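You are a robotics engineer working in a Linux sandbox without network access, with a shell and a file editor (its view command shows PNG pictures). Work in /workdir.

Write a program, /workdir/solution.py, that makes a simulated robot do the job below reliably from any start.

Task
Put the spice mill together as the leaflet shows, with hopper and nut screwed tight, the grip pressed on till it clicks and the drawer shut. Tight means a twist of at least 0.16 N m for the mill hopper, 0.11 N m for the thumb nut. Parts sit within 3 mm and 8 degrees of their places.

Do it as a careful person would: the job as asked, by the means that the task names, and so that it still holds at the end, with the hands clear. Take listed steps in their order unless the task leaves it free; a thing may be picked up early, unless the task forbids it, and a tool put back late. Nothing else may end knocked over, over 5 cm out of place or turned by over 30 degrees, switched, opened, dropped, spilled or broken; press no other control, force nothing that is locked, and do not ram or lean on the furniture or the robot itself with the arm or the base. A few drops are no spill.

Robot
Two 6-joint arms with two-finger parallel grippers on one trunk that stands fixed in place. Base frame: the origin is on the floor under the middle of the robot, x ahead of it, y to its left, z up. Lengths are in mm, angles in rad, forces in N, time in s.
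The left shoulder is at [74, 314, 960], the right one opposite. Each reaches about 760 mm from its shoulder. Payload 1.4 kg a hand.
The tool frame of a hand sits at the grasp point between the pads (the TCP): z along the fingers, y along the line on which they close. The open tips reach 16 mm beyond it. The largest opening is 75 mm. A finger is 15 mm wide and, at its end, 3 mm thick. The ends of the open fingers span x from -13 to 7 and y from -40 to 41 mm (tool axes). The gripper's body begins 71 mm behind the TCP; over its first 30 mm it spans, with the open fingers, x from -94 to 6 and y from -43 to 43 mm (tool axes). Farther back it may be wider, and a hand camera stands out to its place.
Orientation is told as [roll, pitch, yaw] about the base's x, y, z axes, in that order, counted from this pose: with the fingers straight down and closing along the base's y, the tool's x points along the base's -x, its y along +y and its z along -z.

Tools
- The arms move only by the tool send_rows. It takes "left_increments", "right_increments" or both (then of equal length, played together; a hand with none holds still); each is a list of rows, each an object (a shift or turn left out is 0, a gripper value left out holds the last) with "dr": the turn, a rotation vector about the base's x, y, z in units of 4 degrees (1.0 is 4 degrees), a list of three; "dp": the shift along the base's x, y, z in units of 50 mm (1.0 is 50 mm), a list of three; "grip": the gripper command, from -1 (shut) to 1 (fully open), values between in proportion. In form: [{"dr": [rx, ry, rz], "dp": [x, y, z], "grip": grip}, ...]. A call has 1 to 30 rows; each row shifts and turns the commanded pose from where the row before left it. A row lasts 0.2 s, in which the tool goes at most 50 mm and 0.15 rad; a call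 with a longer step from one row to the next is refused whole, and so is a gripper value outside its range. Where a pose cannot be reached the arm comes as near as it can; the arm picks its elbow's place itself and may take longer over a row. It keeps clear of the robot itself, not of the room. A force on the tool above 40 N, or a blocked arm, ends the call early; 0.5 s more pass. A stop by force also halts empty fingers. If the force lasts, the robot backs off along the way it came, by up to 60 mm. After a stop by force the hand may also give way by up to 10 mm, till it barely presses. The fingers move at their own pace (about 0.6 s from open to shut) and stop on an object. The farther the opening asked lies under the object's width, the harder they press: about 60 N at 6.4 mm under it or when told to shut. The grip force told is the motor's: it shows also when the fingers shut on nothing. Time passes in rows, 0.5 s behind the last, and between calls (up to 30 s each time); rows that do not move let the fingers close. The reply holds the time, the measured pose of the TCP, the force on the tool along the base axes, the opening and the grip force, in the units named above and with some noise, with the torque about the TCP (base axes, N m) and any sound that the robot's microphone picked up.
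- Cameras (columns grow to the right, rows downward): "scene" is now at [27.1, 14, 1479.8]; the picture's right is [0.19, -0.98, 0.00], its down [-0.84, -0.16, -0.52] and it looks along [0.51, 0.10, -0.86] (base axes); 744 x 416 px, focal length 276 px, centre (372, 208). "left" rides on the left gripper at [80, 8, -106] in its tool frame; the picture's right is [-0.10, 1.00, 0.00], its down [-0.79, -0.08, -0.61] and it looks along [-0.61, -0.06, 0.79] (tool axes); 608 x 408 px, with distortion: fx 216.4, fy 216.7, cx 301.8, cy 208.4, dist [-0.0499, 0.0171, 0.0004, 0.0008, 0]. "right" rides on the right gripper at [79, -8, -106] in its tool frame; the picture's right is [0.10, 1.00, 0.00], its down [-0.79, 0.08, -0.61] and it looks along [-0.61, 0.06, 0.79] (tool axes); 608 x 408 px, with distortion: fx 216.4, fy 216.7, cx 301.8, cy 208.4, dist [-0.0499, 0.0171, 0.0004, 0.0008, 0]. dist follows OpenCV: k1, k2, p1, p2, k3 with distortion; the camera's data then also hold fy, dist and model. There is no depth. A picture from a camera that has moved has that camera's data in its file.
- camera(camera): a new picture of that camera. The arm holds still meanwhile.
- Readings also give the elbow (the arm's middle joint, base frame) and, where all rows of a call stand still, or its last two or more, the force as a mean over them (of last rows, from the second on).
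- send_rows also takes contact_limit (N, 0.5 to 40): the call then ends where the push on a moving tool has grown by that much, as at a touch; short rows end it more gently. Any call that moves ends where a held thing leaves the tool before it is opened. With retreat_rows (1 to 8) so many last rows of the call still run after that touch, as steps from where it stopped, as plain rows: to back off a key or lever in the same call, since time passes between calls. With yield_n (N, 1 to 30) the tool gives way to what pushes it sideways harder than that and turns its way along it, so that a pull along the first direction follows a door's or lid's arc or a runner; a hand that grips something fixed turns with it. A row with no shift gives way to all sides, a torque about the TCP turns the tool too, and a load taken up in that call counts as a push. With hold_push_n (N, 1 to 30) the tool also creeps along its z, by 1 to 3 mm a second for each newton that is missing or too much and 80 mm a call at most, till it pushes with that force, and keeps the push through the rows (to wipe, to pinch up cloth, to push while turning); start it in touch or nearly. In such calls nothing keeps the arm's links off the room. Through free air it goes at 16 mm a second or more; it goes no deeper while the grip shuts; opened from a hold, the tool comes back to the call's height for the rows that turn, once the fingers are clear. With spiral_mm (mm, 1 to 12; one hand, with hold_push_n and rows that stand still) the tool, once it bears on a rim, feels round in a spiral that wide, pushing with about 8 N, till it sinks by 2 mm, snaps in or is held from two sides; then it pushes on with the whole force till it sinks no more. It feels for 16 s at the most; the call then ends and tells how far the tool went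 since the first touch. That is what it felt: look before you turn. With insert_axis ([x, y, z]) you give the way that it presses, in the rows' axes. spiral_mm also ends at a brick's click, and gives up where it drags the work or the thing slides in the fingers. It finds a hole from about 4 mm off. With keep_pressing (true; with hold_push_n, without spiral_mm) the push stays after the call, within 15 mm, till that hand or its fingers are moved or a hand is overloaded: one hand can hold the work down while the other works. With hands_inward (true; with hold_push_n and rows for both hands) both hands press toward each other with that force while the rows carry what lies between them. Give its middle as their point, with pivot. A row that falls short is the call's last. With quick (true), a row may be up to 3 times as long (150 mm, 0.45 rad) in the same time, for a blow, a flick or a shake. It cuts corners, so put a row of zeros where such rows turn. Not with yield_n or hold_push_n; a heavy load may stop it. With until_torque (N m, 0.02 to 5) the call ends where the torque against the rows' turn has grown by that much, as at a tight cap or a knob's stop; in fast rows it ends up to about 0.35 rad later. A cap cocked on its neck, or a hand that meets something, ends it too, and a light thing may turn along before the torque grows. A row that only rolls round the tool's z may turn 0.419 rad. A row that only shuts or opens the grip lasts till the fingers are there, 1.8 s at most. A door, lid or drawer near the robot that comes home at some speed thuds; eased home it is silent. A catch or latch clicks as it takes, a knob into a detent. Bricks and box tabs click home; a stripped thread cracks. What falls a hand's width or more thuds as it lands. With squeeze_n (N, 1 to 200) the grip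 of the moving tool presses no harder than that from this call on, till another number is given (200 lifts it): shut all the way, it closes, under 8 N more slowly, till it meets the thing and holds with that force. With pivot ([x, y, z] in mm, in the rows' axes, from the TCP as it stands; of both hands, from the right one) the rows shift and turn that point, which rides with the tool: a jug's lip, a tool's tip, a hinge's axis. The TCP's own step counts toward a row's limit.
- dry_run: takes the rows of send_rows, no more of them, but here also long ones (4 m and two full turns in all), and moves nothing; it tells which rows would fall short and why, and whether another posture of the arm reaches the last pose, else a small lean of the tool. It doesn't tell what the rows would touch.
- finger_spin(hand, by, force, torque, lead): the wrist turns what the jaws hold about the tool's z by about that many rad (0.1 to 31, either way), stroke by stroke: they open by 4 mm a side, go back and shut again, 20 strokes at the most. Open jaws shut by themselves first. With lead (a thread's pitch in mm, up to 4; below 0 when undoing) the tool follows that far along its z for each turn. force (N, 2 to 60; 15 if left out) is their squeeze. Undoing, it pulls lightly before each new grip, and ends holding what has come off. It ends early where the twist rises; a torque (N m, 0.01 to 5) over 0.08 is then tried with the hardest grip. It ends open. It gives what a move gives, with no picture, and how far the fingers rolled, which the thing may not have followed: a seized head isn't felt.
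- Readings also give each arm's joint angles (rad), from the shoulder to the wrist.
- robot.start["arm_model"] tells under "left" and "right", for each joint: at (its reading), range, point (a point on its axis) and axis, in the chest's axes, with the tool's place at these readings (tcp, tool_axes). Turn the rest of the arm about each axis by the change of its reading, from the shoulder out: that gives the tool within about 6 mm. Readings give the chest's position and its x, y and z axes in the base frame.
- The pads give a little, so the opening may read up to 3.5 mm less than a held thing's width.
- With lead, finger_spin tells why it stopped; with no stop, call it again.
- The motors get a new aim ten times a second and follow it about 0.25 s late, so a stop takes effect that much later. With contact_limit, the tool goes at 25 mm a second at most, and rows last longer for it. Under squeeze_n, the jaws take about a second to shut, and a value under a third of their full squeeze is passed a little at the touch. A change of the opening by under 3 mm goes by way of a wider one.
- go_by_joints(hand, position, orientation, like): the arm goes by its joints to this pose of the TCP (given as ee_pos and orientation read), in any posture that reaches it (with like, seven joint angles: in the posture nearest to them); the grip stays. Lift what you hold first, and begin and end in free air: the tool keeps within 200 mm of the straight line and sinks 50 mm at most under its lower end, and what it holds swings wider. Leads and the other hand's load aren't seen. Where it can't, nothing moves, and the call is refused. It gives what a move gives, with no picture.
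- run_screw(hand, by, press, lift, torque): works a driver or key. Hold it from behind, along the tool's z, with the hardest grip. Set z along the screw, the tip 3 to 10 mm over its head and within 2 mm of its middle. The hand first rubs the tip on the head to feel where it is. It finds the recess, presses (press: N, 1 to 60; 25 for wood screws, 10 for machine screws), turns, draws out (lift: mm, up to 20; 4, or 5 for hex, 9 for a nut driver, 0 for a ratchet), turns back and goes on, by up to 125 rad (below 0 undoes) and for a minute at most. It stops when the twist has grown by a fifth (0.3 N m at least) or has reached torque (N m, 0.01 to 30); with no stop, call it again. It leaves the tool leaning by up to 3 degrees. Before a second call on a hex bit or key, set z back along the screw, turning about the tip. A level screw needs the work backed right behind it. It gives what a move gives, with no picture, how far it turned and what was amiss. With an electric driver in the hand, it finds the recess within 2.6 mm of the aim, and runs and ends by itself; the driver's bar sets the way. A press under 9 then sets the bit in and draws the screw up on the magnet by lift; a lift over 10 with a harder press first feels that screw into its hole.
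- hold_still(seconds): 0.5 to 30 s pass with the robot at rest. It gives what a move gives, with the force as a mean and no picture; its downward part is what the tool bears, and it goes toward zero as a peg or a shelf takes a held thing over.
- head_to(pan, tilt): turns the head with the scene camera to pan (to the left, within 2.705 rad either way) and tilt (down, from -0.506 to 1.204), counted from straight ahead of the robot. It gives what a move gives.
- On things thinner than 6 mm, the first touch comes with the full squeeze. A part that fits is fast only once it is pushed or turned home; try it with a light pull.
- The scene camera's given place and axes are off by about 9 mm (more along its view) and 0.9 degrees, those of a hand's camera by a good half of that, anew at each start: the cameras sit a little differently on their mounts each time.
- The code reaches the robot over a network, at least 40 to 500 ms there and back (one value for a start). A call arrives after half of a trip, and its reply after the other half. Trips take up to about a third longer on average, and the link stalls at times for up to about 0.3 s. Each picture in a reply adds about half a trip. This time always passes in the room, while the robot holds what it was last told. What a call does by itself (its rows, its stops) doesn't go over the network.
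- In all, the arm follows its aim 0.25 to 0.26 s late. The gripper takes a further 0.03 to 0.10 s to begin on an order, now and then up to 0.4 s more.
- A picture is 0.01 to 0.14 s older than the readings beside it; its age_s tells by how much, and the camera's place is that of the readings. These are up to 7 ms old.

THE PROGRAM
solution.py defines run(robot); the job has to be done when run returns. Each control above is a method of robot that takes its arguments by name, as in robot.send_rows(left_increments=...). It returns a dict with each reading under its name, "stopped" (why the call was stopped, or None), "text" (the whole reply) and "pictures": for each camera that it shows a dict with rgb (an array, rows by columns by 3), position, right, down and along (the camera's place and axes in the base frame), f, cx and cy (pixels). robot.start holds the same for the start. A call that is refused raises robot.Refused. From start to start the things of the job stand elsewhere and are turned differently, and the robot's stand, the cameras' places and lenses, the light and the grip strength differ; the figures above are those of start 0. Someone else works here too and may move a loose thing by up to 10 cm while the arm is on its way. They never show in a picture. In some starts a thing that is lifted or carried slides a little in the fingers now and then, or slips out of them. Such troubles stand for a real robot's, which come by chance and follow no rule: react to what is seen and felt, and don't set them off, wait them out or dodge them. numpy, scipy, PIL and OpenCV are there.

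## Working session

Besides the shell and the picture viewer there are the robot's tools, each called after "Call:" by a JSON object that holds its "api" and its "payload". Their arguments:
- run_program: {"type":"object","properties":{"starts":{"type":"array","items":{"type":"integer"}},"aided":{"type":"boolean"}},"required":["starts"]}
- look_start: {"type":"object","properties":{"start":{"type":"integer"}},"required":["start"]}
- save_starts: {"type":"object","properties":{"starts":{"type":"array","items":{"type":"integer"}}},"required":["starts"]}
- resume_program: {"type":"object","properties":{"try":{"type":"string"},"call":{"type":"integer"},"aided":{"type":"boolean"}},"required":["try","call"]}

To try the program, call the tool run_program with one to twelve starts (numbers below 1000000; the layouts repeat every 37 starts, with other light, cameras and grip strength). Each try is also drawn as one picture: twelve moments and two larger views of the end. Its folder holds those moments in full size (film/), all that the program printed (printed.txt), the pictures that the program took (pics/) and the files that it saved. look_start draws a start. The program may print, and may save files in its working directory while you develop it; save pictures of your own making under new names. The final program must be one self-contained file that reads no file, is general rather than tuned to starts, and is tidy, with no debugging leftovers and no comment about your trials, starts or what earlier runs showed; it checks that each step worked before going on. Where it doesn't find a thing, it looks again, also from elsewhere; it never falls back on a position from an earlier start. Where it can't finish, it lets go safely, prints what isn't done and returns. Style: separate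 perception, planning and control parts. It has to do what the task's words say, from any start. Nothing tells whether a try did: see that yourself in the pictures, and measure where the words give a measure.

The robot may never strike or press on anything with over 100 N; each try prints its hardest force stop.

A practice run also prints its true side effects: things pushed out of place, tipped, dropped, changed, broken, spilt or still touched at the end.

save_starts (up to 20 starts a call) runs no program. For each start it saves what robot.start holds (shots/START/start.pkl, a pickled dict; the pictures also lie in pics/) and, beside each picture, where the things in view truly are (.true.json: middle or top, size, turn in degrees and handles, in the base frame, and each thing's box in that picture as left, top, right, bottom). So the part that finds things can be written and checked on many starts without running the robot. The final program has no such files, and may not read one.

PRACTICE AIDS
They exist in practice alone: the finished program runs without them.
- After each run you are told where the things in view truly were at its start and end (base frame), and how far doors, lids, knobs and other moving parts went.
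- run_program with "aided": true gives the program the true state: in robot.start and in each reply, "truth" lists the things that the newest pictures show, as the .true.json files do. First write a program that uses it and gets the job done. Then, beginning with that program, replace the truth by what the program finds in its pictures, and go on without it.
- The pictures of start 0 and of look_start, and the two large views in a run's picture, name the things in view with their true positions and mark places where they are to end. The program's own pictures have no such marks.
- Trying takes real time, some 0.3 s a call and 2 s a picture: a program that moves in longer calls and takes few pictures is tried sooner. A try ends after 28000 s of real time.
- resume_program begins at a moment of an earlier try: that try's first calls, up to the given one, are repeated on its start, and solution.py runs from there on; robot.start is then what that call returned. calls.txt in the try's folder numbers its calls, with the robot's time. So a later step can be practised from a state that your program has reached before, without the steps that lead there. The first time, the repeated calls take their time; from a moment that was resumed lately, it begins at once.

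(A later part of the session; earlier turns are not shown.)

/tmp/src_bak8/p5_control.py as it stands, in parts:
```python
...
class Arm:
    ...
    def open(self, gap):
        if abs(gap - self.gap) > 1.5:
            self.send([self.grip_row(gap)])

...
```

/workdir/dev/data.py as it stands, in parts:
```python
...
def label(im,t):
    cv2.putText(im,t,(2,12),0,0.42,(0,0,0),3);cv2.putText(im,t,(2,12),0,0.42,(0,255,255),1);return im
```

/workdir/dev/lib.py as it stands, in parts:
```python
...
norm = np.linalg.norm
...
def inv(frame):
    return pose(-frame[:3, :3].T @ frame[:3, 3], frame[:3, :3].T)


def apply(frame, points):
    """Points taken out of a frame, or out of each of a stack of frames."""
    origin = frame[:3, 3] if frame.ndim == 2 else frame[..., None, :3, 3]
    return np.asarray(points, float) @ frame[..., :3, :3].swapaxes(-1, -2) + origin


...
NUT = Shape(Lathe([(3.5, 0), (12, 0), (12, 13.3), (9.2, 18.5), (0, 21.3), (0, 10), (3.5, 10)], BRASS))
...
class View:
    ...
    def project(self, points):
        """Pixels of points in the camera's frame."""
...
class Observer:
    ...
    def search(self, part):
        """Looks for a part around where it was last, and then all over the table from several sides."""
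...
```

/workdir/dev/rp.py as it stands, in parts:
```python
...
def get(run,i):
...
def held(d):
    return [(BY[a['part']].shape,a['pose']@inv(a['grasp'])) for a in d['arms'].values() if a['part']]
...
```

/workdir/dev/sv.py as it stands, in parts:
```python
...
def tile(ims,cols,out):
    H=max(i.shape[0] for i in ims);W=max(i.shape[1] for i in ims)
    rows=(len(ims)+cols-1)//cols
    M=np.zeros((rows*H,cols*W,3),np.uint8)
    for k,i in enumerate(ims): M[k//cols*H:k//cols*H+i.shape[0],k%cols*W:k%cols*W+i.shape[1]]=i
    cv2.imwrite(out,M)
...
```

```bash
cd /workdir && grep -v '^[23]' runs/041_start387/log.txt | cut -c3-190 | awk '$1+0>=725' | head -70; sed -n 60,135p src/p2_models.py
```

```text
 732s c378 #66 close thumb nut 0.71 (0.66) at [ 465. -154.  756.] tilt 0 |true err [ -1.  -10.5   6.5] tilt 180
 738s c382 #66 picked gap 22.8 miss [-1.   0.3 -0.7]
 742s c384 #66 STOP stopped in row 8 (left hand): the held thing left the tool; the commanded pose is now the measured one heard None
 742s c384 #66 SETBACK the thumb nut slipped out of the fingers
 760s c392 #69 find thumb nut 0.77 (0.81) at [489. -93. 761.] tilt 179 |true err [-1.4 -4.7 -0.7] tilt 180
 760s c392 #69 MOVE thumb nut left ASIDE hold (0, 0, 10) pitch 45>-135 gap 41 cost 10.7 to [311. 485. 766.]
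 776s c397 #70 close thumb nut 0.76 (0.78) at [489. -97. 765.] tilt 178 |true err [-1.6 -8.6  3.1] tilt 180
 784s c403 #70 picked gap 22.8 miss [ 0.1 -1.1  0.7]
 795s c407 #71 held 0.63 [-4.8 -0.4  1. ] [ 0.   0.7 -0.3]; wide 0.68 [-6.2 -0.6 -5.8] [-0.1  8.9 -4.2] |true err [-3.1  3.3  3.4] tilt 101 own tilt 101.2
 801s c412 #72 close thumb nut 0.77 (0.70) at [309. 486. 769.] tilt 102 |true err [-2.3  2.5  6.3] tilt 90
 805s c414 #73 MOVE thumb nut left mount hold (0, 0, 10) pitch -42>60 gap 41 cost 5.6 to [447. 212. 922.]
 814s c417 #74 close thumb nut 0.78 (0.75) at [310. 490. 768.] tilt 100 |true err [-1.7  5.7  4.9] tilt 90
 821s c423 #74 picked gap 22.8 miss [-0.3  1.5  0.9]
 833s c428 #75 held 0.79 [ 0.9  0.1 -0.9] [ 0.  -2.9  0. ]; wide 0.82 [ 3.7 -0.1  0. ] [  0.  -10.4   0. ] |true err [ 1.  -1.6  3.1] tilt 9 own tilt 2.4
 833s c428 #75 mill 0.64 [ 0.4 -1.1  3.2] [ 0.26  0.02 -1.02]
 837s c430 #75   lower (0, 0): 6.0 F [-2.8, 1.9, 5.4]
 837s c431 #76 held 0.80 [ 1.3 -0.   0.7] [ 0.  -2.2 -0. ]; wide 0.82 [ 3.4 -0.3  1.2] [ 0.1 -7.5 -0. ] |true err [ 2.1 -1.7  2.5] tilt 7 own tilt 2.6
 837s c431 #76 mill 0.64 [ 1.1 -0.7  2.8] [ 0.25  0.04 -1.38]
 837s c431 #76   seen at [ 2.4 -1.   7. ]
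 844s c434 #77 mill 0.64 [ 1.1 -1.9  3.1] [ 0.05 -0.2  -0.24]
 844s c434 #77 crank seen 0.39 (0.67) turn 4.3 pin [ 69.4   6.1 150.6] |true 3
 850s c438 #77 strokes -0.91 1.75
1134s c501 #77   stroke 6.29 h -4.2 M -0.04 STOP
1154s c520 #77   felt [0.08, 0.11, 0.12, 0.19, 0.12, 0.11, 0.16, 0.18, 0.01, 0.09, 0.14, 0.08, 0.2, 0.3, 0.22, 0.15, 0.1]
1168s c528 #77 TIGHT 6.51 turns [0.12, 0.2, 0.33]
1170s c529 #77 STOP stopped in row 3 (right hand): the held thing left the tool; the commanded pose is now the measured one heard None
1179s c537 #77 TIGHT 6.56 turns [0.11, 0.09, 0.12, 0.49]
1197s c546 #78 MOVE grip left mount hold (0, 0, 29) pitch 30>30 gap 46 cost 0.5 to [453. 143. 916.]
1204s c549 #79 close grip 0.80 (0.71) at [306. 290. 773.] tilt 0 |true err [ 0.9 -0.8  1.5] tilt 0
1210s c553 #79 picked gap 26.6 miss [-0.   1.5 -0.3]
1218s c558 #80 held 0.67 [-1.3  0.2  1.2] [ 0.1 -0.4  0. ]; wide 0.67 [-2.   0.2  1.6] [ 0.  -0.8  0. ] |true err [ 0.5 -1.7  2.3] tilt 0 own tilt 0.3
1218s c558 #80 mill 0.80 [ 0.1 -0.8  1.2] [ 0.02  0.08 -0.41]
1218s c558 #80 crank seen 0.53 (0.69) turn 1.3 pin [ 70.5   1.9 156.8] |true 1 lean cover[1. 0.] ollar[1. 0.] b nut[1. 0.]  grip[  4. -67.] z 968.0
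1224s c562 #80   touch [0. 0. 0.]: 12.6 F [3.9, -0.4, 1.0]
1226s c563 #80 STOP None heard snap
1226s c563 #80   down: 1.1 F [-1.8, -0.1, 2.3]
1226s c565 #81 mill 0.73 [-0.1 -0.5  1.7] [ 0.06  0.1  -0.22]
1226s c565 #81 crank seen 0.27 (0.45) turn 2.0 pin [ 70.9   2.7 157.4] |true 2 lean cover[ 1. -1.] ollar[ 0. -1.] b nut[ 0. -2.]  grip[  2. -71.] z 937.0
1229s c566 #81 swung to -0.2
1229s c567 #82 mill 0.72 [-0.3 -0.5  1.3] [ 0.07  0.04 -0.02]
1229s c567 #82 crank seen 0.28 (0.46) turn 0.6 pin [ 70.3   1.1 158.1] |true 1 lean cover[ 0. -1.] ollar[ 0. -1.] b nut[-1. -1.]  grip[  0. -71.] z 937.0
1246s c573 #83 mill 0.71 [ 2.8 -1.2  3.1] [ 0.05  0.13 -0.24]
1246s c573 #83 INSPECT drawer 0.53 out 2.1
1254s c575 #83 END lean cover[ 0. -1.] ollar[ 0. -1.] b nut[ 0. -3.]  grip[  2. -73.] z 936.0 cpu 147 rss 259
class Hold:
    """A way to pinch a part: the point between the pads, and how far beyond the TCP it lies.  With
    `roll` it is for a part that lies on its side."""
    point: tuple
    width: float
    depth: float
    spins: tuple = (0.0,)
    cost: float = 0.0
    roll: float = 0.0


@dataclass(eq=False)
class Thread:
    """A right-hand thread, the twist (N m) that it is tightened to, and in what steps (rad)."""
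    length: float
    lead: float
    twist: float
    step: float

    @property
    def angle(self):
        return 2 * np.pi * self.length / self.lead


@dataclass(eq=False)
class Part:
    """A loose part.  `seat` is its place in the case's frame, and from `entry` above that on it
    is guided; let go of within `leeway` of it, it drops into place.  `rolls` are the turns about
    its x in which it can also lie.  `clear` is the score from which a find of it is believed."""
    name: str
    shape: Shape
    seat: np.ndarray
    entry: float
    holds: tuple
    rolls: tuple
    is_round: bool = True
    thread: Thread = None
    leeway: float = 2.8
    clear: float = 0.55


ALONG, ACROSS = (0.0, np.pi), (np.pi / 2, -np.pi / 2)
SIDE, HEAD = np.pi / 2, np.pi
drawer = Part("drawer", DRAWER, pose([0, -52, 12.3]), 80,
              (Hold((0, 10, 26), 56.4, 6, ACROSS), Hold((0, 28, 26), 56.4, 6, ACROSS, 0.3),
               Hold((0, 48, 26), 56.4, 6, ACROSS, 0.4), Hold((0, 72, 26), 56.4, 6, ACROSS, 1.0),
               Hold((0, -2, 38), 12, 11, ALONG, 2.0), Hold((0, 86, 30), 4, 8, ALONG, 2.5)),
              (-SIDE, HEAD), False)
ring = Part("ring burr", RING, pose(76.3 * Z), 12,
            (Hold((0, 0, 20), 42, 11), Hold((0, 0, 12), 42, 10, cost=0.8)), (SIDE, HEAD), leeway=6.5)
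spindle = Part("spindle", SPINDLE, pose(68.3 * Z), 32,
               (Hold((0, 0, 70), 10.2, 4), Hold((0, 0, 50), 10.2, 10, cost=0.8)), (1.68,),
               leeway=4.5, clear=0.48)
hopper = Part("hopper", HOPPER, pose(77 * Z), 104, (Hold((0, 0, 38), 58, 4),), (SIDE, HEAD),
              thread=Thread(5, 2.5, 0.36, 0.028))
cover = Part("cover", COVER, pose(122.5 * Z), 59,
             (Hold((0, 0, 18), 21.3, 11), Hold((0, 0, 6.5), 58, 11, cost=2.0)), (2.5,))
collar = Part("collar", COLLAR, pose(143.3 * Z), 38, (Hold((0, 0, 8), 29.4, 11),), (SIDE,), leeway=7)
crank = Part("crank", CRANK, pose(156.3 * Z), 25,
             (Hold((24, 0, 8), 11.2, 11, ALONG), Hold((42, 0, 8), 11.2, 11, ALONG, 0.4),
              Hold((0, 0, 9), 20.4, 11, tuple(np.radians([-157.5, -22.5, 22.5, 157.5])), 0.6),
              Hold((CRANK_REACH, 0, 20), 7.8, 11, ACROSS, 2.2), Hold(CRANK_ARM, 8.5, 11, ALONG, 0.3, SIDE)),
             (-SIDE, SIDE), False, leeway=4, clear=0.51)
nut = Part("thumb nut", NUT, pose(170 * Z), 12, (Hold((0, 0, 10), 23.2, 11),), (SIDE, HEAD),
           thread=Thread(6.35, 1.0, 0.23, 0.07))
grip = Part("grip", GRIP, pose([CRANK_REACH, 0, 164]), 20, (Hold((0, 0, 29), 28, 7),), (1.36, HEAD))
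KNOB = tuple(Hold((0, -24 - 5 * abs(skew), 22.6), 18, 11, tuple(np.add(ACROSS, skew)), 2 * abs(skew))
             for skew in (0, -0.3, 0.3))
PARTS = (drawer, ring, spindle, hopper, cover, collar, crank, nut, grip)

# A finger's outline at five heights: z, x of its front, x of its back, inner face, thickness.
FINGER = [(16, 5.7, -4.3, 0, 3), (6, 5.7, -13.5, -0.2, 4.55), (-16, 7.9, -32.3, 0.8, 7.4),
          (-44, 6.3, -58.2, 2.7, 21.1), (-60, 6, -94, 2.7, 24)]
# Balls (x, y, z, radius) that cover one finger, from its inner face, and the rest of the hand.
FINGER_BALLS = np.array([
    (-2.5, 1.5, 14, 2), (4, 1.5, 14, 2), (-11, 2, 6, 2.5), (-4, 2, 6, 2.5), (3.5, 2, 6, 2.5),
```

```bash
cd /workdir/dev && cat rp.py && cat t_crank2.py | head -60; nproc; sed -n 330,420p ../src/p3_perception.py
```

```text
"""offline replay of view_NNN.pkl"""
from lib import *
import lib,pickle,glob,os,time
from sv import tile
from data import draw,label,NAMES
np.set_printoptions(precision=2,suppress=True,linewidth=170)
BY={p.name:p for p in PARTS}
def rundir(run): return glob.glob(f'/workdir/runs/{run}*')[0] if '_' not in run else f'/workdir/runs/{run}'
def get(run,i):
    d=pickle.load(open(f'{rundir(run)}/view_{i:03d}.pkl','rb'))
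    v=View(d['pic']);v.frame=d['frame'];v.balls=d['balls']
    if d['cam']!='scene': v.own_hand=[(hand_shape(round(d['gap'])),inv(d['arms'][d['cam']]['mount']))]
    W=World();W.board,W.case,W.crank_turn=d['board'],d['case'],d['turn']
    W.loose={BY[n]:Fit(f[0],floor=f[1],play=f[2]) for n,f in d['loose'].items()};W.mounted={BY[n]:f for n,f in d['mounted'].items()}
    if 'leaflets' in d: W.leaflets=d['leaflets']
    v.balance(W.board,d['white'])
    return v,W,d
def held(d):
    return [(BY[a['part']].shape,a['pose']@inv(a['grasp'])) for a in d['arms'].values() if a['part']]
if __name__=='__main__':
    import sys
    # rp.py out cols size mode run:idx,...   mode: full | mill | raw
    out,cols,size,mode=sys.argv[1],int(sys.argv[2]),int(sys.argv[3]),sys.argv[4];ims=[]
    for a in sys.argv[5:]:
        run,idx=a.split(':')
        for t in idx.split(','):
            for i in range(int(t.split('-')[0]),int(t.split('-')[-1])+1):
                v,W,d=get(run,i)
                th=[t for t in W.things() if t[0] is not LEAFLET]+held(d)
                if mode=='raw': im=draw(v,[],size,False)
                elif mode=='full': im=draw(v,th,size,False)
                elif mode=='mill': im=draw(v,[(CASE,W.case)]+[(p.shape,W.case@f) for p,f in W.mounted.items()]+held(d),size)
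                elif mode=='held': im=draw(v,held(d),size,pad=25)
                else: im=draw(v,[(BY[mode].shape,W.loose[BY[mode]].frame)],size,pad=30)
                ims.append(label(im,f'{run} {i} {d["cam"]}'))
    tile(ims,cols,out)
from t_crank import *
def evidence(view,shape,frame,others,width=1.5):
    points,pixels,normals,materials=outline(view,shape,frame,others)
    if len(points)<4: return 0.,0
    off,w=edge_peaks(view,pixels,normals,materials,4)
    tot=(w*np.exp(-0.5*(off/width)**2)).sum(1)
    return (tot/(tot+0.12)).mean(),len(points)
ims=[]
for k,(s,i) in enumerate(CASES):
    v,W,d=get(f'028_start{s}',i);t,tl,pic=true_turn(d);case=mill_of(v,W,d)
    others=W.things(crank,grip,case=case)+held(d)
    sag=0.015 if nut in W.mounted else 0.09
    ys=np.arange(-60,61,3);E=[];O=[];N=[];t0=time.process_time()
    for y in ys:
        F=case@spun(np.radians(y))@crank.seat@pose(rotation=about(1,sag))
        e,n=evidence(v,CRANK,F,others);E.append(e);N.append(n);O.append(overlap(v,CRANK,F,others,1))
    E,O,N=map(np.array,(E,O,N))
    im=np.full((200,280,3),255,np.uint8)
    for C,col in ((E,(0,0,255)),(O,(255,0,0)),(N/300,(150,150,150))): cv2.polylines(im,[np.c_[(ys+60)*280/120,200-200*C].astype(np.int32)],False,col,1)
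    cv2.line(im,(int((t+60)*280/120),0),(int((t+60)*280/120),200),(0,160,0));cv2.rectangle(im,(0,0),(279,199),(0,0,0));ims.append(label(im,f'{s} {i}'))
    print(s,i,t,ys[E.argmax()],'%.2f'%E.max(),ys[O.argmax()],ys[(E*O).argmax()],'%.1fs'%(time.process_time()-t0))
tile(ims,6,'../v/a.png')
2
    size = 0.4 * np.prod(shape.high - shape.low) ** (1 / 3) / cell
    gathered = ndimage.gaussian_filter(like, size) - ndimage.gaussian_filter(like, 2.5 * size)
    peaks = (gathered == ndimage.maximum_filter(gathered, int(2 * size) + 1)) & clear
    peaks &= gathered > max(0.03, 0.2 * gathered.max())
    return grid[peaks][np.argsort(-gathered[peaks])[:count]]


def rest_on_floor(view, shape, guess, others):
    """Draws a guess at how a thing lies onto the picture, and scores it."""
    fit = refine([(view, shape, others)], guess.frame, spread(6, (guess.play, guess.play, 0.2)),
                 floor=guess.floor)
    fit.floor, fit.play, fit.odds = guess.floor, guess.play, guess.odds
    return rated(fit, view, shape, others)


def sharpened(view, shape, fit, others):
    """From close by a thing's size tells its range, and the camera's height needn't be trusted."""
    prior = spread(12, (fit.play, fit.play, 0.2))
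    fits = [refine([(view, shape, others)], fit.frame, prior, widths, fit.floor, 4)
            for widths in ((1.3, 0.9, 0.8), (4, 3, 2, 1.3, 0.9, 0.8))]
    return max((rated(replace(fit, frame=new.frame, support=new.support), view, shape, others) for new in fits),
               key=lambda fit: fit.score)


def detect(view, shape, ways, region, others, count):
    """Searches a region for a thing; `ways(point)` says how it may lie there."""
    eye, guesses = view.frame[:3, 3], []
    for point in blobs(view, shape, region, others, count):
        window, ray, here = Window(view, shape, point, others), unit(point - eye), []
        for rotation, floor, play, odds in ways(point):
            value, slid = window.match(standing(shape, rotation, eye, ray, floor))
            here.append(Fit(standing(shape, rotation, eye, slid, floor), score=value * odds,
                            floor=floor, play=play, odds=odds))
        here.sort(key=lambda guess: -guess.score)
        tried = 12 if shape is CRANK else 5
        guesses += here[:tried] + [guess for guess in here[tried:] if guess.odds == 1][:1]
    least = 0.72 * max((guess.score for guess in guesses), default=0)
    return [rest_on_floor(view, shape, guess, others) for guess in guesses if guess.score > least]


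def visibility(view, shape, frame, others):
    """The share of a thing that is open to view."""
    return view.open_to(apply(inv(view.frame) @ frame, shape.skin(shape.radius / 2)), others).mean()


def locate(views, shape, ways, region, others, count=4):
    """The pose of a thing that all these views bear out best."""
    found = [fit for view in views for fit in detect(view, shape, ways, region, others, count)
             if within(region, apply(fit.frame, shape.middle))]
    distinct = []
    for fit in sorted(found, key=lambda fit: -fit.score):
        if len(distinct) < 7 and not any(alike(shape, fit.frame, other.frame) for other in distinct):
            distinct.append(fit)
    return max((confirmed(views, shape, fit, others) for fit in distinct),
               key=lambda fit: fit.score * (0.85 if sunk(region, shape, fit) else 1), default=Fit(None))


def sunk(region, shape, fit):
    """Whether a thing would stick in the board."""
    return fit.frame is None or SLAB.distance(apply(inv(region[0]) @ fit.frame, shape.skin(8)), 1).min() < -7


def within(region, point):
    frame, low, high = region
    local = apply(inv(frame), point)[:2]
    return (local > low - 15).all() and (local < high + 15).all()


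def alike(shape, a, b):
    middles = apply(np.array([a, b]), shape.middle[None])[:, 0]
    spin = 0 if len(shape.solids) == 1 else angle_between(a[:3, 0], b[:3, 0])
    return norm(middles[0] - middles[1]) < 6 and max(angle_between(a[:3, 2], b[:3, 2]), spin) < 0.15


def confirmed(views, shape, guess, others):
    """The guess as the best-placed view has it, with the mean score of all that can see it."""
    middle = apply(guess.frame, shape.middle)
    weights = np.array([visibility(view, shape, guess.frame, others) ** 2 * view.focal[0]
                        / norm(middle - view.frame[:3, 3]) for view in views])
    order = [index for index in np.argsort(-weights)[:3] if weights[index] > 0.1]
    if not order:
        return Fit(None)
    best = rest_on_floor(views[order[0]], shape, guess, others)
    scores = [best.score]
    for view in (views[index] for index in order[1:]):
        fit = refine([(view, shape, others)], best.frame, spread(2, 0.02), (2, 1.3, 0.9))
        scores.append(best.odds * rated(fit, view, shape, others).score)
    best.score = np.average(scores, weights=weights[order])
    return best
```

```bash
cd /workdir/dev && cat > t_nut0.py <<'E'
from rp import *
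import re
rows=[]
for f in sorted(glob.glob('/workdir/runs/0[234]*/log.txt')):
    run=f.split('/')[-2]
    if int(run[:3])<28: continue
    L=open(f).read().splitlines();part=None
    for l in L:
        m=re.search(r'MOVE (.*?) (left|right) ',l)
        if m: part=m[1]
        m=re.search(r'#(\d+) close thumb nut ([\d.]+) \(.* at \[(.*?)\] tilt (\d+) \|true err \[(.*?)\] tilt (\d+)',l)
        if m and norm(np.array(m[5].split(),float))<25: rows.append((run,int(m[1]),'close',int(m[6])))
        m=re.search(r'#(\d+) held .*\|true err \[(.*?)\] tilt (\d+)',l)
        if m and part=='thumb nut': rows.append((run,int(m[1]),'held',int(m[3])))
pickle.dump(rows,open('nutrows.pkl','wb'))
from collections import Counter
print(Counter((k,0 if t<30 else 180 if t>150 else 90) for _,_,k,t in rows))
ims=[]
rng=np.random.default_rng(0)
def crop(r):
    v,W,d=get(r[0],r[1])
    F=W.loose[nut].frame if r[2]=='close' else held(d)[0][1]
    p=apply(inv(v.frame)@F,NUT.middle);c=v.project(p);s=22*v.focal[0]/p[2]
    M=np.array([[80/s,0,80-c[0]*80/s],[0,80/s,80-c[1]*80/s]])
    return label(cv2.warpAffine(v.rgb.astype(np.uint8)[...,::-1].copy(),M,(160,160),flags=cv2.INTER_CUBIC),'%s %d %d'%(r[0][9:],r[1],r[3]))
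up=[r for r in rows if r[3]<30 and r[2]=='close'];rng.shuffle(up)
sel=[r for r in rows if r[3]>150 and r[2]=='close']+[r for r in rows if r[3]>150 and r[2]=='held'][:3]+[r for r in rows if 30<=r[3]<=150 and r[2]=='close']+up[:36]
for r in sel:
    try: ims.append(crop(r))
    except Exception as e: print(r,e)
tile(ims,12,'../v/a.png')
E
python3 t_nut0.py
```

```text
Counter({('held', 0): 302, ('close', 0): 187, ('close', 90): 28, ('held', 90): 11, ('held', 180): 11, ('close', 180): 5})
```

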